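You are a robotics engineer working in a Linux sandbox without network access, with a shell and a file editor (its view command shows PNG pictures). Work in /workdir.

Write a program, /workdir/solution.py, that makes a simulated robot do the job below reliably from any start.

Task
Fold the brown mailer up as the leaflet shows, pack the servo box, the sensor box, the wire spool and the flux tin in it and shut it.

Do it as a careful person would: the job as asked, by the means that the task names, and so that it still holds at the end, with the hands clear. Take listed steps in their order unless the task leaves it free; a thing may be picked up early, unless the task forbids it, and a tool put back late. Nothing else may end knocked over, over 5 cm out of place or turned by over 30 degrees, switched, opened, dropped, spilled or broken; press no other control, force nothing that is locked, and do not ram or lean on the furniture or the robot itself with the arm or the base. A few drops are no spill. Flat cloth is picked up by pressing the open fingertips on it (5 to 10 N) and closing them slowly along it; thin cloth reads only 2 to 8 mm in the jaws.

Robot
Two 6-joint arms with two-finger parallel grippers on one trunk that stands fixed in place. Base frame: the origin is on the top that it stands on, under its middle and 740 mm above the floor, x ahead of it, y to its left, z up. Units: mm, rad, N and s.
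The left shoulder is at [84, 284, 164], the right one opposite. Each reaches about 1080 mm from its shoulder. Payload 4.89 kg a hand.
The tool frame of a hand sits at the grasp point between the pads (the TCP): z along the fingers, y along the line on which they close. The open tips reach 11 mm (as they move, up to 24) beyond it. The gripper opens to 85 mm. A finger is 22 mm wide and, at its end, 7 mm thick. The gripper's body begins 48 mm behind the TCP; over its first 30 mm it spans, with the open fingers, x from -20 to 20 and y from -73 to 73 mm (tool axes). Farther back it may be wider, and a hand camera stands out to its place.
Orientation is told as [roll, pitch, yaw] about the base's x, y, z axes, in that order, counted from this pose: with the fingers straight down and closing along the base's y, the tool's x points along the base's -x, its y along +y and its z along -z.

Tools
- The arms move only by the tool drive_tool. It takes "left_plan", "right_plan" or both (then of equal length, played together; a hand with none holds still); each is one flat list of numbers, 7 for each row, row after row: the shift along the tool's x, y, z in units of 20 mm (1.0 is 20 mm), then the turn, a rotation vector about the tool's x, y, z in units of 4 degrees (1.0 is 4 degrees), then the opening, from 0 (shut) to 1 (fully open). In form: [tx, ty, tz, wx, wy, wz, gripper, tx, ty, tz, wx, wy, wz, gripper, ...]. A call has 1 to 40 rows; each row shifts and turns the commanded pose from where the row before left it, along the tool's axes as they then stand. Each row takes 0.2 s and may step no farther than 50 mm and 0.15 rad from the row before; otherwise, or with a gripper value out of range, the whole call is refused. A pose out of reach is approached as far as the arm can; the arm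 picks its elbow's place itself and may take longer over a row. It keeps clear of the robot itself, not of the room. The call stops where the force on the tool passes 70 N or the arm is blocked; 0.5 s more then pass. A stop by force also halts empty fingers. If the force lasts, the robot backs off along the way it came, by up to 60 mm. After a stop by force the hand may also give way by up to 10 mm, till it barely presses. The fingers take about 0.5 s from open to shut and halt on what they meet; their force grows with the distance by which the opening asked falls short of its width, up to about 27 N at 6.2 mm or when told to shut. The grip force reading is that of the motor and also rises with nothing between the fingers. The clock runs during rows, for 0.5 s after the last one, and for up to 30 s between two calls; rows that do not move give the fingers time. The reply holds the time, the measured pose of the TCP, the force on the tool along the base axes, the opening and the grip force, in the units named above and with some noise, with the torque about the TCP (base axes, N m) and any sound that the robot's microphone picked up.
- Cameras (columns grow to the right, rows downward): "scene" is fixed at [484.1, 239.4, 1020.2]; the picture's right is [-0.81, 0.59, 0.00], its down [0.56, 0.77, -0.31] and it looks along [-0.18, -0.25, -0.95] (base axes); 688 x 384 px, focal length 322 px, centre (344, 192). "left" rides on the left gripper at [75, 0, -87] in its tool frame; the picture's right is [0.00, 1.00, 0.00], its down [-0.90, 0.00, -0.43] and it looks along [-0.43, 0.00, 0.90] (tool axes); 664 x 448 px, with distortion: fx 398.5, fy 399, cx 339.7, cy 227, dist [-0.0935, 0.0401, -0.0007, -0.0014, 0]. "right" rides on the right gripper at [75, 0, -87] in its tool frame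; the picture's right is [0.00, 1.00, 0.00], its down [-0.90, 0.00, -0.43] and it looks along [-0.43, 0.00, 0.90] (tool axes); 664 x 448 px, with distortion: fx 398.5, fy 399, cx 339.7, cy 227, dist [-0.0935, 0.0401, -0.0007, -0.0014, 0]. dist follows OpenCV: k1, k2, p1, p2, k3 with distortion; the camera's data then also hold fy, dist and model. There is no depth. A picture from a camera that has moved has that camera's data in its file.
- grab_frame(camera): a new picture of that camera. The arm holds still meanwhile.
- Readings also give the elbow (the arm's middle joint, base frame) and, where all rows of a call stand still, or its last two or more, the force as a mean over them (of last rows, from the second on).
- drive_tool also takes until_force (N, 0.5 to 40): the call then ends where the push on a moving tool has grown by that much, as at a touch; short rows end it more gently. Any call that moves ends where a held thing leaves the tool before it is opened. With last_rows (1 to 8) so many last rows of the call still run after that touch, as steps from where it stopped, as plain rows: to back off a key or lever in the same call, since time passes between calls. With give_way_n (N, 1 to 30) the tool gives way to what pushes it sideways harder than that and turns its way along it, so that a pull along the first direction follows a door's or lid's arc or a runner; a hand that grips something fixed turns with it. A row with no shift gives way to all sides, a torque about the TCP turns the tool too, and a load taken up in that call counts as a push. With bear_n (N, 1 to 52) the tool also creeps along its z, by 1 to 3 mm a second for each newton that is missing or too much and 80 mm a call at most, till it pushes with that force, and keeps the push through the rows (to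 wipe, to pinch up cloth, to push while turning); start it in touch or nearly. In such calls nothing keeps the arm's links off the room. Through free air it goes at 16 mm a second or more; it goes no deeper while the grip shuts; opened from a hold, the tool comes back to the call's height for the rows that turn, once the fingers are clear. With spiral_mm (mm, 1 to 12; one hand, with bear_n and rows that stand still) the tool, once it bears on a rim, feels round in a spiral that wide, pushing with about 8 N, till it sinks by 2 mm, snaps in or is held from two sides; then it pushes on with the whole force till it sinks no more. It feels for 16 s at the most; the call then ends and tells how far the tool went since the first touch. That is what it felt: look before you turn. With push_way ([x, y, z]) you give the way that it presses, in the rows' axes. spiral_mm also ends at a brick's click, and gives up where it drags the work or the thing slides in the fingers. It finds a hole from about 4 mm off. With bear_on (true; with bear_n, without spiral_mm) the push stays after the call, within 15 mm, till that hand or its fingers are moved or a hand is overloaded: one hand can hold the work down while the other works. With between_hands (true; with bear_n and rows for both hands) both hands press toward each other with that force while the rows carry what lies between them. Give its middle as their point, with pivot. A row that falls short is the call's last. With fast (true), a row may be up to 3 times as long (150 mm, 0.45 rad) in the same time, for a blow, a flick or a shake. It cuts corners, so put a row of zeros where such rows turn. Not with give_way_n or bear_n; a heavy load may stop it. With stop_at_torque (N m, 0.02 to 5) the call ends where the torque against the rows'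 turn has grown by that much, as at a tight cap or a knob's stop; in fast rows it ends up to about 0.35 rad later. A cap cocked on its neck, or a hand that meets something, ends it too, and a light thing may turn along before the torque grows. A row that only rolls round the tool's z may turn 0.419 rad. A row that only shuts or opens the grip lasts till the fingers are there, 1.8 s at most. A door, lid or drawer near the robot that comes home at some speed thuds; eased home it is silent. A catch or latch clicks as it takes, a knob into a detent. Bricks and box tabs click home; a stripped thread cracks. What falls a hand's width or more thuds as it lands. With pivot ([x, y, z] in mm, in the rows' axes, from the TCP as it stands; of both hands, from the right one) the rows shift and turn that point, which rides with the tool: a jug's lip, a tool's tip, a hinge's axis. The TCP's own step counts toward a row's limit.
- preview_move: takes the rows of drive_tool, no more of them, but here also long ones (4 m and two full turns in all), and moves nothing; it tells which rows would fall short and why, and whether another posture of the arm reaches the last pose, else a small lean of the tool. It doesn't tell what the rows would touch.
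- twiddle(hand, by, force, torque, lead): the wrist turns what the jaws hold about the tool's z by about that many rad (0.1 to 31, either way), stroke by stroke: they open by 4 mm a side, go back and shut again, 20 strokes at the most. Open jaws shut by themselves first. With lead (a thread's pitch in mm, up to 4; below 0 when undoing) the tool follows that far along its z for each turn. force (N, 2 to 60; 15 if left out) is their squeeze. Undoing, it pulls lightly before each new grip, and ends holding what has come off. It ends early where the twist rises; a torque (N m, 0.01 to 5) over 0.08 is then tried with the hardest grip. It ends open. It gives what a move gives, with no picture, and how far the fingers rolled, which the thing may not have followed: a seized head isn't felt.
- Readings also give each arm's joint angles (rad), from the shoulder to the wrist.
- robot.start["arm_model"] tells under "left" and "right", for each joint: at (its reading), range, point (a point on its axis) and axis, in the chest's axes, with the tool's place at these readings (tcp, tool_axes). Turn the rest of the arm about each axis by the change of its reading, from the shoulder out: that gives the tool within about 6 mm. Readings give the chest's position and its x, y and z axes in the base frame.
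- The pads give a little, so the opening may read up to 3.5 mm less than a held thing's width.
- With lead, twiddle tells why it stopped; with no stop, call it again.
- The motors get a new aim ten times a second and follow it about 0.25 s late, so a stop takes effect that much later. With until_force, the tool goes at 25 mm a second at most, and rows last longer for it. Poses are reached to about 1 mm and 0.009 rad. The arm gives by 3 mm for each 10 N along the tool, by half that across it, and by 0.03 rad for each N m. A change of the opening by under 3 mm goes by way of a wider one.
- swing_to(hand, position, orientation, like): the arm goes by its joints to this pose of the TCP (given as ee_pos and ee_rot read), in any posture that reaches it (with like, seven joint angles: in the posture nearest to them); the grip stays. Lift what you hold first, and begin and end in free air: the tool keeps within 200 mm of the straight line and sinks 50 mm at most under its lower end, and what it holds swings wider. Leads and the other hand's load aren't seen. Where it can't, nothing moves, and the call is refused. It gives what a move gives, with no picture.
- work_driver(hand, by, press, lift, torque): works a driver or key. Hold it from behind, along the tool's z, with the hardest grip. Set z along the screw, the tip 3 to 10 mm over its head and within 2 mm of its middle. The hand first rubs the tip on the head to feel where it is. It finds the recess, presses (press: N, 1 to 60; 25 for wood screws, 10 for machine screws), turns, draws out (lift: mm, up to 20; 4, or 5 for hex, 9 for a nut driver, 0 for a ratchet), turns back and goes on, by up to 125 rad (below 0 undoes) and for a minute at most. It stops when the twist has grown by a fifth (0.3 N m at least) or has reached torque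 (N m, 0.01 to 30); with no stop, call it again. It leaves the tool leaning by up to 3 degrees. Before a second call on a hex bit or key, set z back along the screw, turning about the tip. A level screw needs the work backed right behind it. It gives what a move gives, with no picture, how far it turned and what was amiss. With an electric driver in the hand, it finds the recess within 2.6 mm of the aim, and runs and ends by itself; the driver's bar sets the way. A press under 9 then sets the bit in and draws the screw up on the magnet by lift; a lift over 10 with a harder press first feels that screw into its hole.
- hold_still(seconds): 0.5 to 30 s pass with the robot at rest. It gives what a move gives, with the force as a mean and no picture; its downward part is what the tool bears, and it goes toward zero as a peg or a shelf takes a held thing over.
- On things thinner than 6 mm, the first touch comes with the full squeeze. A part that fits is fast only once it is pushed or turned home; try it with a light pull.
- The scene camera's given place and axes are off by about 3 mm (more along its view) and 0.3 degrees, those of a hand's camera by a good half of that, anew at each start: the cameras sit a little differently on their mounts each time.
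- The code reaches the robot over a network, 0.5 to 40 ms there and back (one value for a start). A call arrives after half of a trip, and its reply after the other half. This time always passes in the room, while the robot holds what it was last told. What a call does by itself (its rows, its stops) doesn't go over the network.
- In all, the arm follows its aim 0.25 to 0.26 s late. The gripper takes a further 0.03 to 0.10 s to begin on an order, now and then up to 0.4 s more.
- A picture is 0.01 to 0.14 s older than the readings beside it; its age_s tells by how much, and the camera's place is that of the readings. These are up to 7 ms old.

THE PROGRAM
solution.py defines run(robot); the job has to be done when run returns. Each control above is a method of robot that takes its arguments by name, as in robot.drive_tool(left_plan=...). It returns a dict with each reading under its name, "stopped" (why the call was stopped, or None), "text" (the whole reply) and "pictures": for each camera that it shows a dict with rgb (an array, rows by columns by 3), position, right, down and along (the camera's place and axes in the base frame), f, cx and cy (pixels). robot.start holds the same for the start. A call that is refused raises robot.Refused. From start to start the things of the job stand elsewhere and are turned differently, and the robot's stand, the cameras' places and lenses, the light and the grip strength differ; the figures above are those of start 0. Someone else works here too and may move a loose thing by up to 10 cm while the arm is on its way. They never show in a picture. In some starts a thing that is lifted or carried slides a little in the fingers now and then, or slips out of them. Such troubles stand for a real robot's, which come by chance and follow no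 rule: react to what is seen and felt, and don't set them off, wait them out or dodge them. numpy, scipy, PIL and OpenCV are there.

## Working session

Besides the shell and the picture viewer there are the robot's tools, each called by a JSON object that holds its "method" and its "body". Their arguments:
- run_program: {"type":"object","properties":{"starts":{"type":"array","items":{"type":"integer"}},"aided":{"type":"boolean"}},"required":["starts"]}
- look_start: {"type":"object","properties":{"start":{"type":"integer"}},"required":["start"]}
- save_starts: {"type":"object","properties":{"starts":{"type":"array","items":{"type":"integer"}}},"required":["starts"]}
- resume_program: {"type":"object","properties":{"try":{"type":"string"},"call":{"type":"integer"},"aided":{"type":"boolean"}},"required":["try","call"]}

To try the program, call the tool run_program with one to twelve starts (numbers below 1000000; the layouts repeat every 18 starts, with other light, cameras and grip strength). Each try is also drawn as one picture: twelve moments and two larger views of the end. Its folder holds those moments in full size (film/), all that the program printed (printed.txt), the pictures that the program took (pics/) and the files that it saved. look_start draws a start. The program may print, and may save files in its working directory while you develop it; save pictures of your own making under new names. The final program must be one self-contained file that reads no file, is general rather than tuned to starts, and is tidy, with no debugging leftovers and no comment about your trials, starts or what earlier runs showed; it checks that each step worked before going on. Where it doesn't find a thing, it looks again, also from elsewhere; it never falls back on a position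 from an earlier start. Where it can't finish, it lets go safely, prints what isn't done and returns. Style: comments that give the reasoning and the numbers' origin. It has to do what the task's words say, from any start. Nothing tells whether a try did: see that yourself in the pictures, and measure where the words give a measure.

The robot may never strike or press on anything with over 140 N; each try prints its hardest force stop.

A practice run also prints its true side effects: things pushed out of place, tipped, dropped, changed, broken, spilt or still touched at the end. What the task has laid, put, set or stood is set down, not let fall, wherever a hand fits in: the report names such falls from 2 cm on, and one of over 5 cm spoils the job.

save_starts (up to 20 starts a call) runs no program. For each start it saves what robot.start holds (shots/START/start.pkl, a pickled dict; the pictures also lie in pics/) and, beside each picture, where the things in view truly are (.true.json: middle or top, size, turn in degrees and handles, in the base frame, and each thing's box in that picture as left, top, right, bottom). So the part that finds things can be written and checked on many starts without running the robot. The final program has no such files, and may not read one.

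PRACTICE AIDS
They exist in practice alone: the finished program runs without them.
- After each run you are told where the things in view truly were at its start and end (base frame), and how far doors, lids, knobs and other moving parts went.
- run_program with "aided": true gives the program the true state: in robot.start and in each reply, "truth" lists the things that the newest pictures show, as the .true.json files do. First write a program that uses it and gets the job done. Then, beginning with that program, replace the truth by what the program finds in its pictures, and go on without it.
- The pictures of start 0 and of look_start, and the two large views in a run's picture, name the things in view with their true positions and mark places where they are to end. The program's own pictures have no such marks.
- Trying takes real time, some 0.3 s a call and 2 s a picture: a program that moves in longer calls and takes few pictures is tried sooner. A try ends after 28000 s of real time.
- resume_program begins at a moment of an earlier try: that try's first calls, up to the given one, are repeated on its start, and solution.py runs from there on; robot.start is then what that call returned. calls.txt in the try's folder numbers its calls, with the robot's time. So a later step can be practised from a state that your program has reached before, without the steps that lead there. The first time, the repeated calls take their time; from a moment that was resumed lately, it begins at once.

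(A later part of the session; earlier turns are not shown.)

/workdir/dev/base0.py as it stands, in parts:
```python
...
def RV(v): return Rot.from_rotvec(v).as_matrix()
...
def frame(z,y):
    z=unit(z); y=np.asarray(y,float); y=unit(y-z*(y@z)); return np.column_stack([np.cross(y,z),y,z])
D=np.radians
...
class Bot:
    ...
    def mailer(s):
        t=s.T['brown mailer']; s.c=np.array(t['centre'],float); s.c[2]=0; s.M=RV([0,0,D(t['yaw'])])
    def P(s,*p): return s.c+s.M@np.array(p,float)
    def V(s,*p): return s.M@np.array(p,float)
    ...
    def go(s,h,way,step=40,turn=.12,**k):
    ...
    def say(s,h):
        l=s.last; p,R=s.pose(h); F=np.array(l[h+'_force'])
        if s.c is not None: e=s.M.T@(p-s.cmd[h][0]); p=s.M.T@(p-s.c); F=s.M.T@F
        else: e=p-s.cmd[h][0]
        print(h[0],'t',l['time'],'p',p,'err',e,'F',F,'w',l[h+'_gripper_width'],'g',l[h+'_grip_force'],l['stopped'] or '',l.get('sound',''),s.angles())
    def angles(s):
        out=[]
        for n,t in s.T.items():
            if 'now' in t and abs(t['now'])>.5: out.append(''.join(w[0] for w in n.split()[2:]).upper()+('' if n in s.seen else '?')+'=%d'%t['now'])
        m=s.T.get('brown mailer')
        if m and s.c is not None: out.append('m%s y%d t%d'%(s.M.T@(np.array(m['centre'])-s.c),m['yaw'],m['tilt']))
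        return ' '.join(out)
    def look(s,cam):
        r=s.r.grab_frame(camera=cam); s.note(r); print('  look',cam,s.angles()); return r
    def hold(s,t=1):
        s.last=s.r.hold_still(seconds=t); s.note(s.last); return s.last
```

{"method": "resume_program", "body": {"try": "runs/003_start2", "call": 9, "aided": true}}

```text
start 2: the program ran to its end; ended at 73 s after 32 calls; force stops 0; side effects: mailer is still touched; picture: runs/005_start2/film.png
truly, at the start (base frame, mm): brown mailer middle [323.0, -148.0, 2.0], turned 96.0 degrees; servo box middle [182.0, 310.0, 17.0], turned -95.0 degrees; brown mailer inside top [319.0, -149.0, 3.0], turned 96.0 degrees; sensor box middle [282.0, 203.0, 17.0], turned -105.0 degrees; wire spool middle [168.0, 221.0, 17.0], turned -99.0 degrees; flux tin middle [296.0, 292.0, 17.0], turned -79.0 degrees; packing board middle [234.0, 256.0, 4.0], turned -99.0 degrees; brown mailer right front ear middle [395.0, -26.0, 2.0], turned to -0.0 degrees (shut 90.0, open 0.0); brown mailer front wall middle [408.0, -140.0, 2.0], turned to -0.0 degrees (shut 90.0, open 0.0); brown mailer left front ear middle [418.0, -254.0, 2.0], turned to -0.0 degrees (shut 90.0, open 0.0); brown mailer right outer wall middle [311.0, -26.0, 2.0], turned to -0.0 degrees (shut 90.0, open 0.0); brown mailer right wall top middle [308.0, 6.0, 2.0], turned to 0.0 degrees (shut 90.0, open 0.0); brown mailer right inner wall middle [305.0, 38.0, 2.0], turned to 0.0 degrees (shut 90.0, open 0.0); brown mailer left outer wall middle [335.0, -270.0, 2.0], turned to -0.0 degrees (shut 90.0, open 0.0); brown mailer left wall top middle [338.0, -302.0, 2.0], turned to 0.0 degrees (shut 90.0, open 0.0); brown mailer right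 back ear middle [228.0, -42.0, 2.0], turned to 0.0 degrees (shut 90.0, open 0.0)
truly, at the end (base frame, mm): brown mailer middle [323.0, -152.0, 2.0], turned 95.0 degrees; servo box middle [182.0, 310.0, 17.0], turned -95.0 degrees; brown mailer inside top [319.0, -152.0, 3.0], turned 95.0 degrees; sensor box middle [282.0, 203.0, 17.0], turned -105.0 degrees; wire spool middle [168.0, 221.0, 17.0], turned -99.0 degrees; flux tin middle [296.0, 292.0, 17.0], turned -79.0 degrees; brown mailer front wall middle [408.0, -144.0, 2.0], turned to 0.6 degrees (shut 90.0, open 0.0); brown mailer left front ear middle [416.0, -259.0, 2.0], turned to -0.0 degrees (shut 90.0, open 0.0); brown mailer back wall middle [237.0, -159.0, 2.0], turned to 0.0 degrees (shut 90.0, open 0.0); brown mailer right outer wall middle [312.0, -30.0, 2.0], turned to 0.1 degrees (shut 90.0, open 0.0); brown mailer right front ear middle [397.0, -30.0, 2.0], turned to 0.0 degrees (shut 90.0, open 0.0); brown mailer right back ear middle [229.0, -44.0, 2.0], turned to 0.0 degrees (shut 90.0, open 0.0); brown mailer right wall top middle [310.0, 3.0, 2.0], turned to -0.0 degrees (shut 90.0, open 0.0); brown mailer left outer wall middle [333.0, -274.0, 2.0], turned to 0.0 degrees (shut 90.0, open 0.0); brown mailer right inner wall middle [307.0, 34.0, 2.0], turned to -0.0 degrees (shut 90.0, open 0.0); brown mailer left back ear middle [248.0, -273.0, 2.0], turned to 0.0 degrees (shut 90.0, open 0.0)
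truly, parts that move: brown mailer right front ear turns from 90 (shut) to 0 (open) degrees: -0 at the start, -0 to -0 on the way, 0 at the end; brown mailer front wall turns from 90 (shut) to 0 (open) degrees: -0 at the start, -0 to 4.1 on the way, 0.6 at the end; brown mailer left front ear turns from 90 (shut) to 0 (open) degrees: -0 at the start, -0 to -0 on the way, -0 at the end; brown mailer right outer wall turns from 90 (shut) to 0 (open) degrees: -0 at the start, -0 to 0.1 on the way, 0.1 at the end; brown mailer right wall top turns from 90 (shut) to 0 (open) degrees: 0 at the start, 0 to 0 on the way, -0 at the end; brown mailer right inner wall turns from 90 (shut) to 0 (open) degrees: 0 at the start, 0 to 0 on the way, -0 at the end; brown mailer left outer wall turns from 90 (shut) to 0 (open) degrees: -0 at the start, -0 to -0 on the way, 0 at the end; brown mailer left wall top turns from 90 (shut) to 0 (open) degrees: 0 at the start, 0 to 0 on the way, -0 at the end
 t 23.7 p [ -56.7 -124.4   14.7] err [0. 0. 0.] F [-0.  -0.4 -1.2] w 0.0 g 20.4 stopped in row 8 (right hand): the force on the tool changed by as much as was asked; the commanded pose now lies on the row's line, as far along as the tool got  m[-0.9  1.1  2. ] y95 t0
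  look right m[-0.9  1.1  2. ] y95 t0
r 56.9535023339121 11.491868734359741
r t 25.3 p [ -57.1 -123.5   25.8] err [-0.2 -0.5  0.9] F [-0.2 -3.9 -0.9] w 0.0 g 14.7   FW=4 m[-0.9  1.1  2. ] y95 t0
   mean [ -5.7 -33.9  -2.4] FW=4 m[-0.9  1.1  2. ] y95 t0
r t 28.4 p [ -57.3 -120.8   35. ] err [-0.4 -0.3  0.5] F [ 1.  -0.8  0.3] w 0.0 g 20.0   FW=0 m[-0.8  2.1  2. ] y95 t0
   mean [ 0.9 -1.3 -1.8] FW=0 m[-0.8  2.1  2. ] y95 t0
r t 31.4 p [ -57.5 -116.4   43.9] err [-0.6 -0.1  0.4] F [-0.4 -0.3 -0.4] w 0.0 g 20.3   FW=0 m[-0.8  2.1  2. ] y95 t0
   mean [-1.   0.2  0. ] FW=0 m[-0.8  2.1  2. ] y95 t0
r t 34.5 p [ -57.  -110.6   52.3] err [-0.1  0.1  0.7] F [ 0.2 -0.2  0.7] w 0.0 g 20.6   FW=0 m[-0.8  2.1  2. ] y95 t0
   mean [0.7 1.1 1.4] FW=0 m[-0.8  2.1  2. ] y95 t0
r t 37.3 p [-56.4 -98.7  51.2] err [0.5 1.3 0.2] F [0.3 0.3 0.7] w 0.0 g 19.7   FW=0 m[-0.8  2.1  2. ] y95 t0
   mean [-1.1  0.1  1.1] FW=0 m[-0.8  2.1  2. ] y95 t0
r t 40.3 p [-56.  -88.7  51.6] err [0.9 1.3 0.6] F [0.5 0.  0. ] w 0.0 g 20.0   FW=0 m[-0.8  2.1  2. ] y95 t0
   mean [ 0.2  0.3 -1.6] FW=0 m[-0.8  2.1  2. ] y95 t0
r t 43.2 p [-56.3 -79.6  51.5] err [0.6 0.4 0.5] F [-1.   0.2 -0.2] w 0.0 g 20.0   FW=0 m[-0.8  2.1  2. ] y95 t0
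   mean [ 1.6 -0.7 -1.2] FW=0 m[-0.8  2.1  2. ] y95 t0
r t 46.0 p [-57.1 -69.6  50.6] err [-0.2  0.4 -0.4] F [0.1 0.3 0. ] w 0.0 g 20.0   FW=0 m[-0.8  2.1  2. ] y95 t0
   mean [-0.1 -0.6  1.5] FW=0 m[-0.8  2.1  2. ] y95 t0
r t 50.3 p [ -57.  -134.9   43.2] err [-0.1  0.1  0.2] F [0.4 0.2 0.1] w 0.0 g 20.1   FW=0 m[-0.9  1.1  2. ] y95 t0
  look right FW=0 m[-0.9  1.1  2. ] y95 t0
r t 57.4 p [ -57.  -134.9   43.3] err [-0.1  0.1  0.3] F [-0.8 -0.2  0.8] w 0.0 g 20.1   FW=0 m[-0.9  1.1  2. ] y95 t0
50.30768013000488
r t 61.3 p [-56.5 -54.9  53.9] err [0.3 0.1 0.9] F [ 0.2  0.4 -0.1] w 0.0 g 20.8   FW=0 m[-0.9  1.1  2. ] y95 t0
   mean [ 1.8 -0.9 -0.5] FW=0 m[-0.9  1.1  2. ] y95 t0
  look scene FW=0 m[-0.9  1.1  2. ] y95 t0
r t 66.2 p [ -56.9 -133.4   43.7] err [0.  1.6 0.7] F [0.2 0.1 0. ] w 0.0 g 19.4   FW=0 m[-1.9  1.2  2. ] y95 t0
  look right FW=0 m[-1.9  1.2  2. ] y95 t0
r t 73.3 p [ -56.8 -133.3   43.6] err [0.1 1.7 0.6] F [0.1 0.2 0.9] w 0.0 g 20.2   FW=0 m[-1.9  1.2  2. ] y95 t0
71.08682823181152
```

```bash
cd /workdir; cat > dev/e5.py <<'E'
def run(robot):
    t0=time.time()
    b=Bot(robot); b.c=np.array([324.,-150,0]); b.M=RV([0,0,D(96)]); P,V=b.P,b.V
    b.look('scene')
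    Rr=frame(V(0.25,.6,-1),V(0,-1,0))
    if Rr[0,0]*0+Rr[1,0]>0: Rr=Rr@RV([0,0,np.pi])
    def tip(u,v,w,R=None):
        R=Rr if R is None else R
        return (P(u,v,w)-24*R[:,2],R,0)
    b.go('right',[tip(-225,0,60,b.cmd['right'][1]),tip(-60,-150,60),tip(-60,-140,-20),tip(-60,-110,-20)],step=20)
    b.look('left')
    def meanF():
        l=b.hold(1.); print('   mean',b.M.T@np.array(l['right_mean force'])*10,b.angles())
    for w in [-10,0,10]:
        b.go('right',[tip(-60,-108,w)],step=3); meanF()
    for v in [-100,-90]:
        b.go('right',[tip(-60,v,15)],step=3); meanF()
    b.go('right',[tip(-60,-135,10)],step=6); b.hold(1); b.look('right'); b.hold(3); b.say('right')
    b.go('right',[tip(-60,-140,-20),tip(-60,-110,-20),tip(-60,-108,10),tip(-60,-90,15)],step=6); meanF()
    for v,w in [(-75,20),(-60,25),(-50,30)]:
        b.go('right',[tip(-60,v,w)],step=3); meanF()
    b.look('scene')
    b.go('right',[tip(-60,-135,10)],step=6); b.hold(1); b.look('right'); b.hold(5); b.say('right')
    print(time.time()-t0)
E
cat dev/base0.py dev/e5.py > solution.py
```

```text
(no output)
```

{"method": "resume_program", "body": {"try": "runs/003_start2", "call": 9, "aided": true}}

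```text
start 2: the program ran to its end; ended at 70 s after 30 calls; force stops 0; side effects: mailer is still touched; picture: runs/006_start2/film.png
truly, at the start (base frame, mm): brown mailer middle [323.0, -148.0, 2.0], turned 96.0 degrees; servo box middle [182.0, 310.0, 17.0], turned -95.0 degrees; brown mailer inside top [319.0, -149.0, 3.0], turned 96.0 degrees; sensor box middle [282.0, 203.0, 17.0], turned -105.0 degrees; wire spool middle [168.0, 221.0, 17.0], turned -99.0 degrees; flux tin middle [296.0, 292.0, 17.0], turned -79.0 degrees; packing board middle [234.0, 256.0, 4.0], turned -99.0 degrees; brown mailer right front ear middle [395.0, -26.0, 2.0], turned to -0.0 degrees (shut 90.0, open 0.0); brown mailer front wall middle [408.0, -140.0, 2.0], turned to -0.0 degrees (shut 90.0, open 0.0); brown mailer left front ear middle [418.0, -254.0, 2.0], turned to -0.0 degrees (shut 90.0, open 0.0); brown mailer right outer wall middle [311.0, -26.0, 2.0], turned to -0.0 degrees (shut 90.0, open 0.0); brown mailer right wall top middle [308.0, 6.0, 2.0], turned to 0.0 degrees (shut 90.0, open 0.0); brown mailer right inner wall middle [305.0, 38.0, 2.0], turned to 0.0 degrees (shut 90.0, open 0.0); brown mailer left outer wall middle [335.0, -270.0, 2.0], turned to -0.0 degrees (shut 90.0, open 0.0); brown mailer left wall top middle [338.0, -302.0, 2.0], turned to 0.0 degrees (shut 90.0, open 0.0); brown mailer right back ear middle [228.0, -42.0, 2.0], turned to 0.0 degrees (shut 90.0, open 0.0)
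truly, at the end (base frame, mm): brown mailer middle [312.0, -152.0, 2.0], turned 89.0 degrees; servo box middle [182.0, 310.0, 17.0], turned -95.0 degrees; brown mailer inside top [308.0, -152.0, 3.0], turned 89.0 degrees; sensor box middle [282.0, 203.0, 17.0], turned -105.0 degrees; wire spool middle [168.0, 221.0, 17.0], turned -99.0 degrees; flux tin middle [296.0, 292.0, 17.0], turned -79.0 degrees; brown mailer front wall middle [397.0, -154.0, 5.0], turned to 7.0 degrees (shut 90.0, open 0.0); brown mailer right outer wall middle [315.0, -30.0, 2.0], turned to 0.4 degrees (shut 90.0, open 0.0); brown mailer back wall middle [226.0, -150.0, 2.0], turned to 0.0 degrees (shut 90.0, open 0.0); brown mailer left front ear middle [393.0, -269.0, 5.0], turned to -0.0 degrees (shut 90.0, open 0.0); brown mailer right front ear middle [399.0, -39.0, 5.0], turned to 0.0 degrees (shut 90.0, open 0.0); brown mailer right wall top middle [316.0, 3.0, 2.0], turned to -0.0 degrees (shut 90.0, open 0.0); brown mailer right back ear middle [231.0, -35.0, 2.0], turned to 0.2 degrees (shut 90.0, open 0.0); brown mailer left outer wall middle [309.0, -275.0, 2.0], turned to 0.0 degrees (shut 90.0, open 0.0); brown mailer right inner wall middle [316.0, 34.0, 2.0], turned to -0.0 degrees (shut 90.0, open 0.0); brown mailer left back ear middle [225.0, -265.0, 2.0], turned to 0.0 degrees (shut 90.0, open 0.0)
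truly, parts that move: brown mailer right front ear turns from 90 (shut) to 0 (open) degrees: -0 at the start, -0 to -0 on the way, 0 at the end; brown mailer front wall turns from 90 (shut) to 0 (open) degrees: -0 at the start, -0 to 20.2 on the way, 7 at the end; brown mailer left front ear turns from 90 (shut) to 0 (open) degrees: -0 at the start, -0 to -0 on the way, -0 at the end; brown mailer right outer wall turns from 90 (shut) to 0 (open) degrees: -0 at the start, -0 to 0.5 on the way, 0.4 at the end; brown mailer right wall top turns from 90 (shut) to 0 (open) degrees: 0 at the start, 0 to 0 on the way, -0 at the end; brown mailer right inner wall turns from 90 (shut) to 0 (open) degrees: 0 at the start, 0 to 0 on the way, -0 at the end; brown mailer left outer wall turns from 90 (shut) to 0 (open) degrees: -0 at the start, -0 to 0.1 on the way, 0 at the end; brown mailer left wall top turns from 90 (shut) to 0 (open) degrees: 0 at the start, 0 to 0 on the way, -0 at the end
  look scene m[-1.   0.1  2. ] y96 t0
r t 22.7 p [ -64.2 -124.6    2.1] err [ 0.9 -2.5  2. ] F [-1.5 -7.1 -0.3] w 0.0 g 20.1   FW=2 m[-0.7  3.1  2. ] y94 t0
  look left FW=2 m[-0.7  3.1  2. ] y94 t0
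r t 24.0 p [ -66.  -121.7    9.8] err [-0.9 -1.6 -0.3] F [-1.2 -7.5 -2.8] w 0.0 g 19.7   FW=10 m[-0.5  5.1  2. ] y94 t0
   mean [-15.7 -66.7 -22.2] FW=10 m[-0.5  5.1  2. ] y94 t0
r t 26.9 p [ -65.7 -120.9   20.5] err [-0.7 -0.8  0.4] F [ 0.2 -2.2 -3. ] w 0.0 g 20.2   FW=18 m[-0.5  5.1  2. ] y94 t0
   mean [ -1.8 -26.8 -33.9] FW=18 m[-0.5  5.1  2. ] y94 t0
r t 29.8 p [ -65.6 -122.    29.4] err [-0.6 -1.9 -0.7] F [-1.  -2.4 -2. ] w 0.0 g 20.5   FW=20 m[-1.5  5.2  2. ] y94 t0
   mean [ -9.1 -38.8 -25. ] FW=20 m[-1.5  5.2  2. ] y94 t0
r t 32.6 p [ -66.4 -114.9   36.4] err [-1.3 -2.8  1.3] F [-2.4 -5.7  0.3] w 0.0 g 20.0   FW=16 m[-1.2  8.2  2. ] y92 t0
   mean [-32.2 -56.3   2.4] FW=16 m[-1.2  8.2  2. ] y92 t0
r t 35.5 p [ -65.2 -101.5   34.7] err [-0.1  0.5 -0.4] F [0.2 0.6 0.5] w 0.0 g 20.2   FW=7 m[-1.   9.2  2. ] y91 t0
   mean [-2.2 -0.6  0.4] FW=7 m[-1.   9.2  2. ] y91 t0
r t 39.1 p [ -66.  -147.8   29.5] err [-1.  -0.7 -0.6] F [-1.2 -0.9 -0.1] w 0.0 g 20.2   FW=7 m[-1.   9.2  2. ] y91 t0
  look right FW=7 m[-1.   9.2  2. ] y91 t0
r t 44.2 p [ -66.  -147.8   29.5] err [-1.  -0.7 -0.6] F [-0.2  0.1  0.3] w 0.0 g 19.9   FW=7 m[-1.   9.2  2. ] y91 t0
r t 48.9 p [ -66.2 -103.3   35.2] err [-1.1 -1.3  0.1] F [ 0.2 -3.8  0.9] w 0.0 g 20.7   FW=8 m[-0.8 11.1  2. ] y89 t0
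   mean [ -6.9 -35.5   4.1] FW=7 m[-0.8 11.1  2. ] y89 t0
r t 52.2 p [-65.4 -86.8  40.1] err [-0.4  0.2 -0. ] F [-0.2 -0.1  0. ] w 0.0 g 20.3   FW=7 m[-0.7 12.1  2. ] y89 t0
   mean [ 1.9  0.2 -1.1] FW=7 m[-0.7 12.1  2. ] y89 t0
r t 55.5 p [-65.5 -71.9  43.4] err [-0.4  0.1 -1.7] F [-0.2 -0.5  0.5] w 0.0 g 20.6   FW=7 m[-0.7 12.1  2. ] y89 t0
   mean [ 2.6  0.1 -2.7] FW=7 m[-0.7 12.1  2. ] y89 t0
r t 58.3 p [-65.8 -61.3  48.7] err [-0.7  0.8 -1.4] F [0.4 0.2 0.7] w 0.0 g 20.0   FW=7 m[-0.7 12.1  2. ] y89 t0
   mean [-2.9  3.9  0.6] FW=7 m[-0.7 12.1  2. ] y89 t0
  look scene FW=7 m[-0.7 12.1  2. ] y89 t0
r t 63.4 p [ -64.  -145.4   29.1] err [ 1.1  1.7 -1. ] F [-0.  -0.1  0.6] w 0.0 g 20.8   FW=7 m[-0.7 12.1  2. ] y89 t0
  look right FW=7 m[-0.7 12.1  2. ] y89 t0
r t 70.5 p [ -64.1 -145.5   29.3] err [ 1.   1.6 -0.8] F [-0.5 -0.7 -0.1] w 0.0 g 20.3   FW=7 m[-0.7 12.1  2. ] y89 t0
69.96872568130493
```

{"method": "save_starts", "body": {"starts": [22,31,40,49,18,19]}}

```text
start 22: the simulator could not run this start; take another
shots/31: start.pkl, pics/000_scene.true.json, pics/000_right.true.json, pics/000_left.true.json
start 40: the simulator could not run this start; take another
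shots/49: start.pkl, pics/000_scene.true.json, pics/000_right.true.json, pics/000_left.true.json
shots/18: start.pkl, pics/000_scene.true.json, pics/000_right.true.json, pics/000_left.true.json
shots/19: start.pkl, pics/000_scene.true.json, pics/000_right.true.json, pics/000_left.true.json
```

```bash
cd /workdir; cat > dev/e6.py <<'E'
def run(robot):
    t0=time.time()
    b=Bot(robot); b.mailer(); P,V=b.P,b.V
    Rr=frame([0,0,-1],[0,1,0])
    b.go('right',[(P(0,0,150),Rr,1)]); b.look('right')
    b.go('right',[(P(0,0,25),Rr,1)])
    b.go('right',[(P(0,0,5),Rr,1)],step=2,until_force=4)
    p=b.cmd['right'][0]
    b.go('right',[(p-[0,0,3],Rr,1)]*3); b.hold(1); b.say('right')
    for d in [20,40,70,100]:
        b.go('right',[(p+[d,0,-3],Rr,1)],step=5)
    b.go('right',[(p+[100,0,-3],RV([0,0,.4])@Rr,1)],turn=.04)
    b.look('scene')
    b.go('right',[(p+[100,0,200],Rr,1)]); b.look('right')
    for tgt in [[0,0,200],[0,0,400],[0,0,30]]:
        rows=Bot(robot); rows.cmd=dict(b.cmd); r=rows.rows('right',[([200,0,tgt[2]],Rr,1),(tgt,Rr,1)],step=20)
        print(len(r),robot.preview_move(right_plan=[float(x) for q in r[:40] for x in q])['text'])
E
cat dev/base0.py dev/e6.py > solution.py
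```

```text
(no output)
```

{"method": "run_program", "body": {"starts": [7], "aided": true}}

```text
start 7: the program ran to its end; ended at 19 s after 17 calls; force stops 0; side effects: none; picture: runs/008_start7/film.png
truly, at the start (base frame, mm): brown mailer middle [212.0, -92.0, 2.0], turned 62.0 degrees; servo box middle [186.0, 205.0, 17.0], turned 103.0 degrees; brown mailer inside top [209.0, -90.0, 3.0], turned 62.0 degrees; wire spool middle [172.0, 294.0, 17.0], turned 99.0 degrees; flux tin middle [73.0, 187.0, 17.0], turned 119.0 degrees; brown mailer right front ear middle [340.0, -29.0, 2.0], turned to -0.0 degrees (shut 90.0, open 0.0); brown mailer right inner wall middle [298.0, 74.0, 2.0], turned to 0.0 degrees (shut 90.0, open 0.0); brown mailer right wall top middle [284.0, 46.0, 2.0], turned to 0.0 degrees (shut 90.0, open 0.0); brown mailer right outer wall middle [269.0, 17.0, 2.0], turned to -0.0 degrees (shut 90.0, open 0.0); packing board middle [120.0, 240.0, 4.0], turned 99.0 degrees; brown mailer front wall middle [288.0, -131.0, 2.0], turned to 0.0 degrees (shut 90.0, open 0.0); brown mailer right back ear middle [191.0, 49.0, 2.0], turned to 0.0 degrees (shut 90.0, open 0.0); brown mailer right lid wing middle [109.0, 79.0, 2.0], turned to 0.0 degrees (shut 90.0, open 0.0); brown mailer back wall middle [136.0, -52.0, 2.0], turned to -0.0 degrees (shut 90.0, open 0.0)
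truly, at the end (base frame, mm): brown mailer middle [270.0, -89.0, 2.0], turned 63.0 degrees; servo box middle [186.0, 205.0, 17.0], turned 103.0 degrees; brown mailer inside top [267.0, -87.0, 3.0], turned 63.0 degrees; wire spool middle [172.0, 294.0, 17.0], turned 99.0 degrees; flux tin middle [73.0, 187.0, 17.0], turned 119.0 degrees; brown mailer front wall middle [346.0, -128.0, 2.0], turned to 0.0 degrees (shut 90.0, open 0.0); brown mailer right front ear middle [398.0, -25.0, 2.0], turned to 0.2 degrees (shut 90.0, open 0.0); brown mailer right outer wall middle [327.0, 20.0, 2.0], turned to 0.0 degrees (shut 90.0, open 0.0); brown mailer back wall middle [194.0, -49.0, 2.0], turned to 0.0 degrees (shut 90.0, open 0.0); brown mailer left front ear middle [292.0, -229.0, 2.0], turned to 0.2 degrees (shut 90.0, open 0.0); brown mailer left outer wall middle [214.0, -197.0, 2.0], turned to 0.1 degrees (shut 90.0, open 0.0); brown mailer right wall top middle [341.0, 49.0, 2.0], turned to -0.0 degrees (shut 90.0, open 0.0); brown mailer right back ear middle [248.0, 52.0, 2.0], turned to 0.3 degrees (shut 90.0, open 0.0); brown mailer right inner wall middle [356.0, 77.0, 2.0], turned to -0.0 degrees (shut 90.0, open 0.0); brown mailer left back ear middle [143.0, -152.0, 2.0], turned to 0.3 degrees (shut 90.0, open 0.0); brown mailer lid middle [120.0, -11.0, 2.0], turned to -0.0 degrees (shut 90.0, open 0.0)
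truly, parts that move: brown mailer right front ear turns from 90 (shut) to 0 (open) degrees: -0 at the start, -0 to 0.2 on the way, 0.2 at the end; brown mailer right inner wall turns from 90 (shut) to 0 (open) degrees: 0 at the start, 0 to 0 on the way, -0 at the end; brown mailer right wall top turns from 90 (shut) to 0 (open) degrees: 0 at the start, 0 to 0 on the way, -0 at the end; brown mailer right outer wall turns from 90 (shut) to 0 (open) degrees: -0 at the start, -0 to 0.3 on the way, 0 at the end; brown mailer front wall turns from 90 (shut) to 0 (open) degrees: 0 at the start, 0 to 0.2 on the way, 0 at the end; brown mailer right back ear turns from 90 (shut) to 0 (open) degrees: 0 at the start, 0 to 0.3 on the way, 0.3 at the end; brown mailer right lid wing turns from 90 (shut) to 0 (open) degrees: 0 at the start, 0 to 0 on the way, 0 at the end; brown mailer back wall turns from 90 (shut) to 0 (open) degrees: -0 at the start, -0 to -0 on the way, 0 at the end
r t 2.6 p [  1.9  -1.  148.1] err [ 1.9 -1.  -1.9] F [-0.4  0.3 -0.3] w 85.4 g 0.0   m[0. 0. 2.] y62 t0
  look right m[0. 0. 2.] y62 t0
r t 4.0 p [ 0.2  0.  24.1] err [ 0.2  0.  -0.9] F [0.  0.1 0.4] w 85.4 g 0.0   m[0. 0. 2.] y62 t0
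r t 6.1 p [-0.2  0.1 13.9] err [0. 0. 0.] F [0.2 0.3 1.4] w 85.4 g 0.2 stopped in row 8 (right hand): the force on the tool changed by as much as was asked; the commanded pose now lies on the row's line, as far along as the tool got  m[0. 0. 2.] y62 t0
r t 7.2 p [-0.1  0.2 13.6] err [0.1 0.  2.7] F [-2.6  0.7  8.4] w 85.7 g 0.9   m[0. 0. 2.] y62 t0
r t 8.8 p [-0.1  0.2 13.6] err [0.1 0.  2.7] F [-2.6  1.5  9.8] w 85.7 g 0.4   m[0. 0. 2.] y62 t0
r t 10.1 p [  9.7 -17.7  13.3] err [ 0.5 -0.2  2.4] F [-1.9  1.9 11.7] w 85.7 g 0.7   m[ 5.1 -7.5  2. ] y62 t0
r t 11.5 p [ 18.9 -34.5  13.4] err [0.3 0.7 2.5] F [-1.2  3.2  8.9] w 85.7 g 1.0   m[ 10.2 -15.    2. ] y62 t0
r t 13.2 p [ 32.7 -60.9  13.1] err [0.  0.8 2.2] F [-2.3  3.2 11.7] w 85.9 g 1.8   m[ 20.  -31.3   2. ] y63 t0
r t 15.0 p [ 47.1 -87.9  12.5] err [0.3 0.3 1.6] F [-2.   2.8  7.2] w 86.6 g 2.5   m[ 29.9 -49.8   2. ] y63 t0
r t 17.5 p [ 47.7 -88.9  12.4] err [ 1.  -0.7  1.5] F [ 0.2 -0.6  7.2] w 86.6 g 3.0   m[ 29.9 -49.8   2. ] y63 t0
  look scene m[ 29.9 -49.8   2. ] y63 t0
r t 18.6 p [ 46.6 -87.9  35.7] err [0. 0. 0.] F [-1.4  0.1  0.3] w 85.1 g 0.0 stopped in row 3 (right hand): the held thing left the tool; the commanded pose is now the measured one  m[ 29.9 -49.8   2. ] y63 t0
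  look right m[ 29.9 -49.8   2. ] y63 t0
21 right hand would fall short: row 18, 19, 20, 21 (row 18: the arm would meet the robot's body; short by 8.0 mm and 0.0 rad; no clear posture reaches the last pose from here; it does with the tool turned by [-0.262, 0.0, 0.0] rad about the base axes)
30 right hand would fall short: row 30 (row 30: the arm would meet the robot's body; short by 19.0 mm and 0.0 rad; no clear posture reaches the last pose from here; it does with the tool turned by [-0.192, 0.192, 0.0] rad about the base axes)
18 right hand would fall short: row 13, 14, 15, 16, 17, 18 (row 13: the arm would meet the robot's body; short by 9.0 mm and 0.0 rad; no clear posture reaches the last pose from here)
```

```bash
cd /workdir; cat >> dev/base0.py <<'E'
def ext(w): return 10.9+(np.sqrt(57.15**2-(w/2-4.9)**2)-43.04)*13.1/13.9
E
cat > dev/e7.py <<'E'
def nut(b,h,H,out,r,a,phi_end,sgn=1,press=4.5,pre=2.0,parts=1):
    # H hinge point on the table level, out: unit outward direction
    up=np.array([0,0,1.])
    def pose(tau,w,dz=0,ds=0):
        y=out*np.cos(tau)+up*np.sin(tau); z=out*np.sin(tau)-up*np.cos(tau)
        A=H-out*(a+7-ds)+up*(3+dz)     # outer corner of finger A
        tcp=A+y*(7+w/2)-z*ext(w)
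        return (tcp,frame(z,sgn*y),w/85)
    w0=a+r+5; t0=-D(2)
    b.go(h,[pose(t0,w0,60)]); b.go(h,[pose(t0,w0,8)]*3,step=15)
    b.go(h,[pose(t0,w0,2),pose(t0,w0,0),pose(t0,w0,-press),pose(t0,w0,-press),pose(t0,w0,-press)],step=2)
    print(b.last[h+'_torque'])
    b.go(h,[pose(t0,a+r-pre,-press)]*4); print(b.last[h+'_torque'])
    way=[]
    for phi in np.arange(3,phi_end+1,3):
        B=np.array([r*np.cos(D(phi))+a+7,r*np.sin(D(phi))-3+.5]); tau=np.arctan2(B[1],B[0]); w=np.hypot(*B)-7-pre-phi*.05
        way.append(pose(tau,w,-press))
    n=len(way)//parts
    for i in range(parts):
        b.go(h,way[i*n:(i+1)*n]); print(b.last[h+'_torque'])
    return pose,tau,w
def run(robot):
    b=Bot(robot); b.mailer(); P,V=b.P,b.V
    b.go('right',[(P(0,150,300),frame([0,0,-1],V(1,0,0)),1)]); b.look('right')
    pose,tau,w=nut(b,'right',P(-151.3,0,0),V(-1,0,0),62.5,12,48,sgn=-1,parts=2)
    b.look('right')
    b.go('right',[pose(tau,85,-1)]*3+[pose(tau,85,40)]); b.look('right')
    b.go('right',[(P(0,150,200),frame([0,0,-1],V(1,0,0)),1)]); b.look('right')
    pose,tau,w=nut(b,'right',P(0,224.1,0),V(0,1,0),53,22,48,sgn=1,parts=2)
    b.look('right')
    b.go('right',[pose(tau,85,-1)]*3+[pose(tau,85,40)]); b.look('right')
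E
cat dev/base0.py dev/e7.py > solution.py
```

```text
(no output)
```

{"method": "run_program", "body": {"starts": [2], "aided": true}}

```text
start 2: the program ran to its end; ended at 34 s after 22 calls; force stops 0; side effects: none; picture: runs/009_start2/film.png
truly, at the start (base frame, mm): brown mailer middle [323.0, -148.0, 2.0], turned 96.0 degrees; servo box middle [182.0, 310.0, 17.0], turned -95.0 degrees; brown mailer inside top [319.0, -149.0, 3.0], turned 96.0 degrees; sensor box middle [282.0, 203.0, 17.0], turned -105.0 degrees; wire spool middle [168.0, 221.0, 17.0], turned -99.0 degrees; flux tin middle [296.0, 292.0, 17.0], turned -79.0 degrees; packing board middle [234.0, 256.0, 4.0], turned -99.0 degrees; brown mailer right front ear middle [395.0, -26.0, 2.0], turned to -0.0 degrees (shut 90.0, open 0.0); brown mailer front wall middle [408.0, -140.0, 2.0], turned to -0.0 degrees (shut 90.0, open 0.0); brown mailer left front ear middle [418.0, -254.0, 2.0], turned to -0.0 degrees (shut 90.0, open 0.0); brown mailer right outer wall middle [311.0, -26.0, 2.0], turned to -0.0 degrees (shut 90.0, open 0.0); brown mailer right wall top middle [308.0, 6.0, 2.0], turned to 0.0 degrees (shut 90.0, open 0.0); brown mailer right inner wall middle [305.0, 38.0, 2.0], turned to 0.0 degrees (shut 90.0, open 0.0); brown mailer left outer wall middle [335.0, -270.0, 2.0], turned to -0.0 degrees (shut 90.0, open 0.0); brown mailer left wall top middle [338.0, -302.0, 2.0], turned to 0.0 degrees (shut 90.0, open 0.0); brown mailer right back ear middle [228.0, -42.0, 2.0], turned to 0.0 degrees (shut 90.0, open 0.0)
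truly, at the end (base frame, mm): brown mailer middle [320.0, -137.0, 2.0], turned 96.0 degrees; servo box middle [182.0, 310.0, 17.0], turned -95.0 degrees; brown mailer inside top [316.0, -137.0, 3.0], turned 96.0 degrees; sensor box middle [282.0, 203.0, 17.0], turned -105.0 degrees; wire spool middle [168.0, 221.0, 17.0], turned -99.0 degrees; flux tin middle [296.0, 292.0, 17.0], turned -79.0 degrees; brown mailer tuck flap middle [72.0, -163.0, 2.0], turned to -0.0 degrees (shut 90.0, open 0.0); brown mailer lid middle [152.0, -154.0, 2.0], turned to 0.0 degrees (shut 90.0, open 0.0); brown mailer left lid wing middle [162.0, -257.0, 2.0], turned to 0.0 degrees (shut 90.0, open 0.0); brown mailer right lid wing middle [140.0, -52.0, 2.0], turned to 0.0 degrees (shut 90.0, open 0.0); brown mailer back wall middle [235.0, -146.0, 2.0], turned to -0.0 degrees (shut 90.0, open 0.0); brown mailer left back ear middle [249.0, -260.0, 2.0], turned to 0.0 degrees (shut 90.0, open 0.0); brown mailer right back ear middle [225.0, -31.0, 2.0], turned to 0.0 degrees (shut 90.0, open 0.0); mailer leaflet middle [-176.0, -100.0, 133.0], turned 89.0 degrees; brown mailer left outer wall middle [333.0, -259.0, 2.0], turned to -0.0 degrees (shut 90.0, open 0.0); brown mailer right outer wall middle [308.0, -15.0, 2.0], turned to -0.0 degrees (shut 90.0, open 0.0)
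truly, parts that move: brown mailer right front ear turns from 90 (shut) to 0 (open) degrees: -0 at the start, -0 to -0 on the way, -0 at the end; brown mailer front wall turns from 90 (shut) to 0 (open) degrees: -0 at the start, -0 to 0.1 on the way, 0.1 at the end; brown mailer left front ear turns from 90 (shut) to 0 (open) degrees: -0 at the start, -0 to -0 on the way, 0 at the end; brown mailer right outer wall turns from 90 (shut) to 0 (open) degrees: -0 at the start, -0 to -0 on the way, -0 at the end; brown mailer right wall top turns from 90 (shut) to 0 (open) degrees: 0 at the start, 0 to 0 on the way, 0 at the end; brown mailer right inner wall turns from 90 (shut) to 0 (open) degrees: 0 at the start, 0 to 0 on the way, 0 at the end; brown mailer left outer wall turns from 90 (shut) to 0 (open) degrees: -0 at the start, -0.1 to -0 on the way, -0 at the end; brown mailer left wall top turns from 90 (shut) to 0 (open) degrees: 0 at the start, 0 to 11.5 on the way, 3.3 at the end
r t 2.6 p [ -2.2 152.8 298.7] err [-2.2  2.8 -1.3] F [-0.1 -0.3  0.2] w 85.1 g 0.1   m[0. 0. 2.] y96 t0
  look right m[0. 0. 2.] y96 t0
r t 5.0 p [-179.9    0.4   72.7] err [-0.5  0.4 -1.7] F [0.3 0.8 0.1] w 80.1 g 0.1   m[0. 0. 2.] y96 t0
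r t 6.7 p [-180.4   -1.4   21.6] err [-1.  -1.4 -0.8] F [0.3 0.2 1.5] w 80.1 g 0.2   m[0. 0. 2.] y96 t0
r t 9.0 p [-179.3   -1.    13.7] err [ 0.2 -1.   3.8] F [ 0.7 -0.9  8.1] w 81.8 g 2.8   m[0. 0. 2.] y96 t0
[0.09, 0.02, -0.02]
r t 10.4 p [-177.    -1.4   16. ] err [-1.  -1.4  3.6] F [-4.2  0.5  9. ] w 74.9 g 6.7   m[0. 0. 2.] y96 t0
[0.02, 0.03, 0.04]
r t 12.5 p [-168.3   -1.8   28.4] err [-0.9 -1.8  2.3] F [-3.1  1.2 10.5] w 72.3 g 7.1   LWT=11 LIW=11 m[ 2.  -0.2  2. ] y96 t0
[0.32, -0.04, -0.05]
r t 14.8 p [-154.6   -0.2   35.6] err [0. 0. 0.] F [1.6 0.5 2.6] w 65.0 g 0.0 stopped in row 8 (right hand): the held thing left the tool; the commanded pose is now the measured one  LWT=3 LIW=2 m[10.2  0.9  2. ] y96 t0
[0.03, -0.03, -0.01]
  look right LWT=3 LIW=2 m[10.2  0.9  2. ] y96 t0
r t 16.4 p [-165.5    1.4   80.6] err [ 0.6  1.4 -0.2] F [-0.3 -0.4  0. ] w 85.3 g 0.1   LWT=3 LIW=2 m[11.3  1.8  2. ] y96 t0
  look right LWT=3 LIW=2 m[11.3  1.8  2. ] y96 t0
r t 18.4 p [ -4.6 150.8 199.3] err [-4.6  0.8 -0.7] F [ 0.6 -0.6 -0.7] w 85.3 g 0.0   LWT=3 LIW?=2 m[11.3  1.8  2. ] y96 t0
  look right LWT=3 LIW?=2 m[11.3  1.8  2. ] y96 t0
r t 21.7 p [ -0.1 242.5  73.1] err [-0.1  0.  -1.1] F [ 0.5 -0.3  0.2] w 80.3 g 0.1   LWT?=3 LIW?=2 m[11.3  1.8  2. ] y96 t0
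r t 23.1 p [ -0.8 241.4  35.4] err [-0.8 -1.1 13.2] F [-0.1 -0.4 -0.1] w 80.3 g 0.0   LWT?=3 LIW?=2 m[11.3  1.8  2. ] y96 t0
r t 25.4 p [ -0.8 241.4  35.5] err [-0.8 -1.1 25.8] F [-0.6 -0.6  0.2] w 80.3 g 0.1   LWT?=3 LIW?=2 m[11.3  1.8  2. ] y96 t0
[0.01, 0.0, -0.02]
r t 26.7 p [ -1.1 239.1  38.5] err [-1.1  0.  26.3] F [-1.4  0.  -0.1] w 73.5 g 0.0   LWT?=3 LIW?=2 m[11.3  1.8  2. ] y96 t0
[0.0, 0.02, 0.01]
r t 29.4 p [  0.1 231.2  51.2] err [ 0.1 -0.6 26.9] F [-0.7  0.2 -0.1] w 69.0 g 0.0   LWT?=3 LIW?=2 m[11.3  1.8  2. ] y96 t0
[0.03, 0.02, 0.02]
r t 32.0 p [ -1.4 218.3  60.2] err [-1.4 -1.2 27. ] F [ 0.3 -0.5 -0.4] w 63.6 g 0.0   LWT=3 LIW?=2 m[11.3  1.8  2. ] y96 t0
[0.0, -0.02, -0.03]
  look right LWT=3 LIW?=2 m[11.3  1.8  2. ] y96 t0
r t 33.6 p [ -1.4 232.1 105.3] err [-1.4 -0.5 28.3] F [0.3 0.7 0.9] w 85.4 g 0.0   LWT?=3 LIW?=2 m[11.3  1.8  2. ] y96 t0
  look right LWT?=3 LIW?=2 m[11.3  1.8  2. ] y96 t0
```

```bash
cd /workdir; python3 - <<'E'
s=open('dev/e7.py').read()
s=s[:s.index('def run')]+'''def run(robot):
    b=Bot(robot); b.mailer(); P,V=b.P,b.V
    b.go('right',[(P(0,0,300),frame([0,0,-1],V(1,0,0)),1)]); b.look('right')
    pose,tau,w=nut(b,'right',P(-151.3,0,0),V(-1,0,0),62.5,12,60,sgn=-1,parts=1,press=7)
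    b.look('right')
    b.go('right',[pose(tau,85,-1)]*3+[pose(tau,85,40)]); b.look('right')
    b.go('right',[(P(0,0,200),frame([0,0,-1],V(0,-1,0)),1)]); b.look('right'); b.mailer()
    pose,tau,w=nut(b,'right',P(40,-56.4,0),V(0,-1,0),58.5,16,60,sgn=1,parts=1,press=7)
    b.look('right')
    b.go('right',[pose(tau,85,-1)]*3+[pose(tau,85,40)]); b.look('right')
'''
open('dev/e7.py','w').write(s)
E
cat dev/base0.py dev/e7.py > solution.py
```

```text
(no output)
```

{"method": "run_program", "body": {"starts": [9], "aided": true}}

```text
start 9: the program ran to its end; ended at 34 s after 20 calls; force stops 0; side effects: none; picture: runs/010_start9/film.png
truly, at the start (base frame, mm): brown mailer middle [252.0, -144.0, 2.0], turned 57.0 degrees; servo box middle [146.0, 192.0, 17.0], turned 101.0 degrees; brown mailer inside top [249.0, -142.0, 3.0], turned 57.0 degrees; wire spool middle [135.0, 281.0, 17.0], turned 97.0 degrees; flux tin middle [32.0, 177.0, 17.0], turned 117.0 degrees; brown mailer right inner wall middle [353.0, 13.0, 2.0], turned to 0.0 degrees (shut 90.0, open 0.0); brown mailer right wall top middle [336.0, -14.0, 2.0], turned to 0.0 degrees (shut 90.0, open 0.0); brown mailer right front ear middle [385.0, -93.0, 2.0], turned to -0.0 degrees (shut 90.0, open 0.0); brown mailer right outer wall middle [319.0, -41.0, 2.0], turned to -0.0 degrees (shut 90.0, open 0.0); brown mailer right back ear middle [244.0, -2.0, 2.0], turned to 0.0 degrees (shut 90.0, open 0.0); brown mailer front wall middle [324.0, -190.0, 2.0], turned to 0.0 degrees (shut 90.0, open 0.0); brown mailer right lid wing middle [165.0, 35.0, 2.0], turned to 0.0 degrees (shut 90.0, open 0.0); brown mailer back wall middle [180.0, -97.0, 2.0], turned to -0.0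 degrees (shut 90.0, open 0.0); packing board middle [81.0, 229.0, 4.0], turned 97.0 degrees; brown mailer lid middle [110.0, -52.0, 2.0], turned to -0.0 degrees (shut 90.0, open 0.0); brown mailer left front ear middle [261.0, -286.0, 2.0], turned to -0.0 degrees (shut 90.0, open 0.0)
truly, at the end (base frame, mm): brown mailer middle [252.0, -144.0, 2.0], turned 57.0 degrees; servo box middle [146.0, 192.0, 17.0], turned 101.0 degrees; brown mailer inside top [249.0, -142.0, 3.0], turned 57.0 degrees; wire spool middle [135.0, 281.0, 17.0], turned 97.0 degrees; flux tin middle [32.0, 177.0, 17.0], turned 117.0 degrees; brown mailer right front ear middle [385.0, -93.0, 2.0], turned to -0.0 degrees (shut 90.0, open 0.0); brown mailer right outer wall middle [319.0, -41.0, 2.0], turned to -0.0 degrees (shut 90.0, open 0.0); brown mailer front wall middle [324.0, -190.0, 2.0], turned to 0.0 degrees (shut 90.0, open 0.0); brown mailer right wall top middle [336.0, -14.0, 2.0], turned to 0.0 degrees (shut 90.0, open 0.0); brown mailer right inner wall middle [353.0, 13.0, 2.0], turned to 0.0 degrees (shut 90.0, open 0.0); brown mailer right back ear middle [244.0, -2.0, 2.0], turned to 0.0 degrees (shut 90.0, open 0.0); brown mailer back wall middle [180.0, -97.0, 2.0], turned to -0.0 degrees (shut 90.0, open 0.0); brown mailer left front ear middle [261.0, -286.0, 2.0], turned to -0.0 degrees (shut 90.0, open 0.0); brown mailer left outer wall middle [186.0, -247.0, 2.0], turned to -0.0 degrees (shut 90.0, open 0.0); brown mailer right lid wing middle [165.0, 35.0, 2.0], turned to 0.0 degrees (shut 90.0, open 0.0); brown mailer left wall top middle [169.0, -274.0, 2.0], turned to 0.0 degrees (shut 90.0, open 0.0)
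truly, parts that move: brown mailer right inner wall turns from 90 (shut) to 0 (open) degrees: 0 at the start, 0 to 0 on the way, 0 at the end; brown mailer right wall top turns from 90 (shut) to 0 (open) degrees: 0 at the start, 0 to 0 on the way, 0 at the end; brown mailer right front ear turns from 90 (shut) to 0 (open) degrees: -0 at the start, -0 to -0 on the way, -0 at the end; brown mailer right outer wall turns from 90 (shut) to 0 (open) degrees: -0 at the start, -0 to -0 on the way, -0 at the end; brown mailer right back ear turns from 90 (shut) to 0 (open) degrees: 0 at the start, 0 to 0 on the way, 0 at the end; brown mailer front wall turns from 90 (shut) to 0 (open) degrees: 0 at the start, 0 to 0 on the way, 0 at the end; brown mailer right lid wing turns from 90 (shut) to 0 (open) degrees: 0 at the start, 0 to 0 on the way, 0 at the end; brown mailer back wall turns from 90 (shut) to 0 (open) degrees: -0 at the start, -0 to -0 on the way, -0 at the end
r t 2.9 p [ -0.4   2.3 301.4] err [-0.4  2.3  1.4] F [-0.2 -0.1 -0.3] w 85.4 g 0.1   m[0. 0. 2.] y57 t0
  look right m[0. 0. 2.] y57 t0
r t 4.8 p [-140.7    1.4  123.9] err [38.7  1.4 49.5] F [-0.8  0.5 -0.2] w 80.1 g 0.0   m[0. 0. 2.] y57 t0
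r t 5.6 p [-140.7    1.1  114.4] err [38.8  1.1 92. ] F [ 0.3  0.4 -0.4] w 80.1 g 0.1   m[0. 0. 2.] y57 t0
r t 8.8 p [-141.7    1.1  113.2] err [ 37.8   1.1 105.8] F [0.4 0.1 0.1] w 80.1 g 0.0   m[0. 0. 2.] y57 t0
[0.02, 0.01, 0.0]
r t 10.2 p [-138.7    1.   115.4] err [ 37.3   1.  105.5] F [ 0.3 -0.3  0.2] w 73.3 g 0.2   m[0. 0. 2.] y57 t0
[0.0, 0.03, 0.0]
r t 15.2 p [-107.7    0.9  141.5] err [ 37.    0.9 105.9] F [-1.2  0.   0.1] w 60.2 g 0.0   m[0. 0. 2.] y57 t0
[-0.01, -0.01, -0.01]
  look right m[0. 0. 2.] y57 t0
r t 16.8 p [-122.4    1.   192.4] err [ 36.6   1.  106.3] F [0.3 0.3 0.3] w 85.1 g 0.0   m[0. 0. 2.] y57 t0
  look right m[0. 0. 2.] y57 t0
r t 20.3 p [ 38.5   1.5 305.1] err [ 38.5   1.5 105.1] F [-0.3  0.5  0.6] w 85.1 g 0.1   m[0. 0. 2.] y57 t0
  look right m[0. 0. 2.] y57 t0
r t 21.6 p [ 77.3 -80.4 179.7] err [ 37.3   0.2 105.3] F [ 0.1 -1.   0. ] w 79.9 g 0.1   m[0. 0. 2.] y57 t0
r t 23.4 p [ 76.3 -79.5 127.6] err [ 36.3   1.1 105.2] F [0.2 0.6 0.3] w 79.9 g 0.1   m[0. 0. 2.] y57 t0
r t 25.9 p [ 77.2 -79.6 112.4] err [ 37.2   1.  105. ] F [ 0.4 -0.1  0.2] w 79.9 g 0.2   m[0. 0. 2.] y57 t0
[0.0, 0.0, -0.01]
r t 27.2 p [ 77.1 -76.3 114.9] err [ 37.1   0.8 105. ] F [ 0.8 -0.5  0.1] w 73.3 g 0.2   m[0. 0. 2.] y57 t0
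[-0.01, 0.0, 0.0]
r t 32.2 p [ 77.3 -47.1 138.6] err [ 37.3   0.3 103.9] F [0.3 0.1 0.1] w 59.4 g 0.0   m[0. 0. 2.] y57 t0
[-0.02, 0.01, -0.03]
  look right m[0. 0. 2.] y57 t0
r t 33.8 p [ 78.6 -62.  188. ] err [ 38.6   0.4 103.4] F [ 0.4 -0.   0. ] w 85.2 g 0.0   m[0. 0. 2.] y57 t0
  look right m[0. 0. 2.] y57 t0
```

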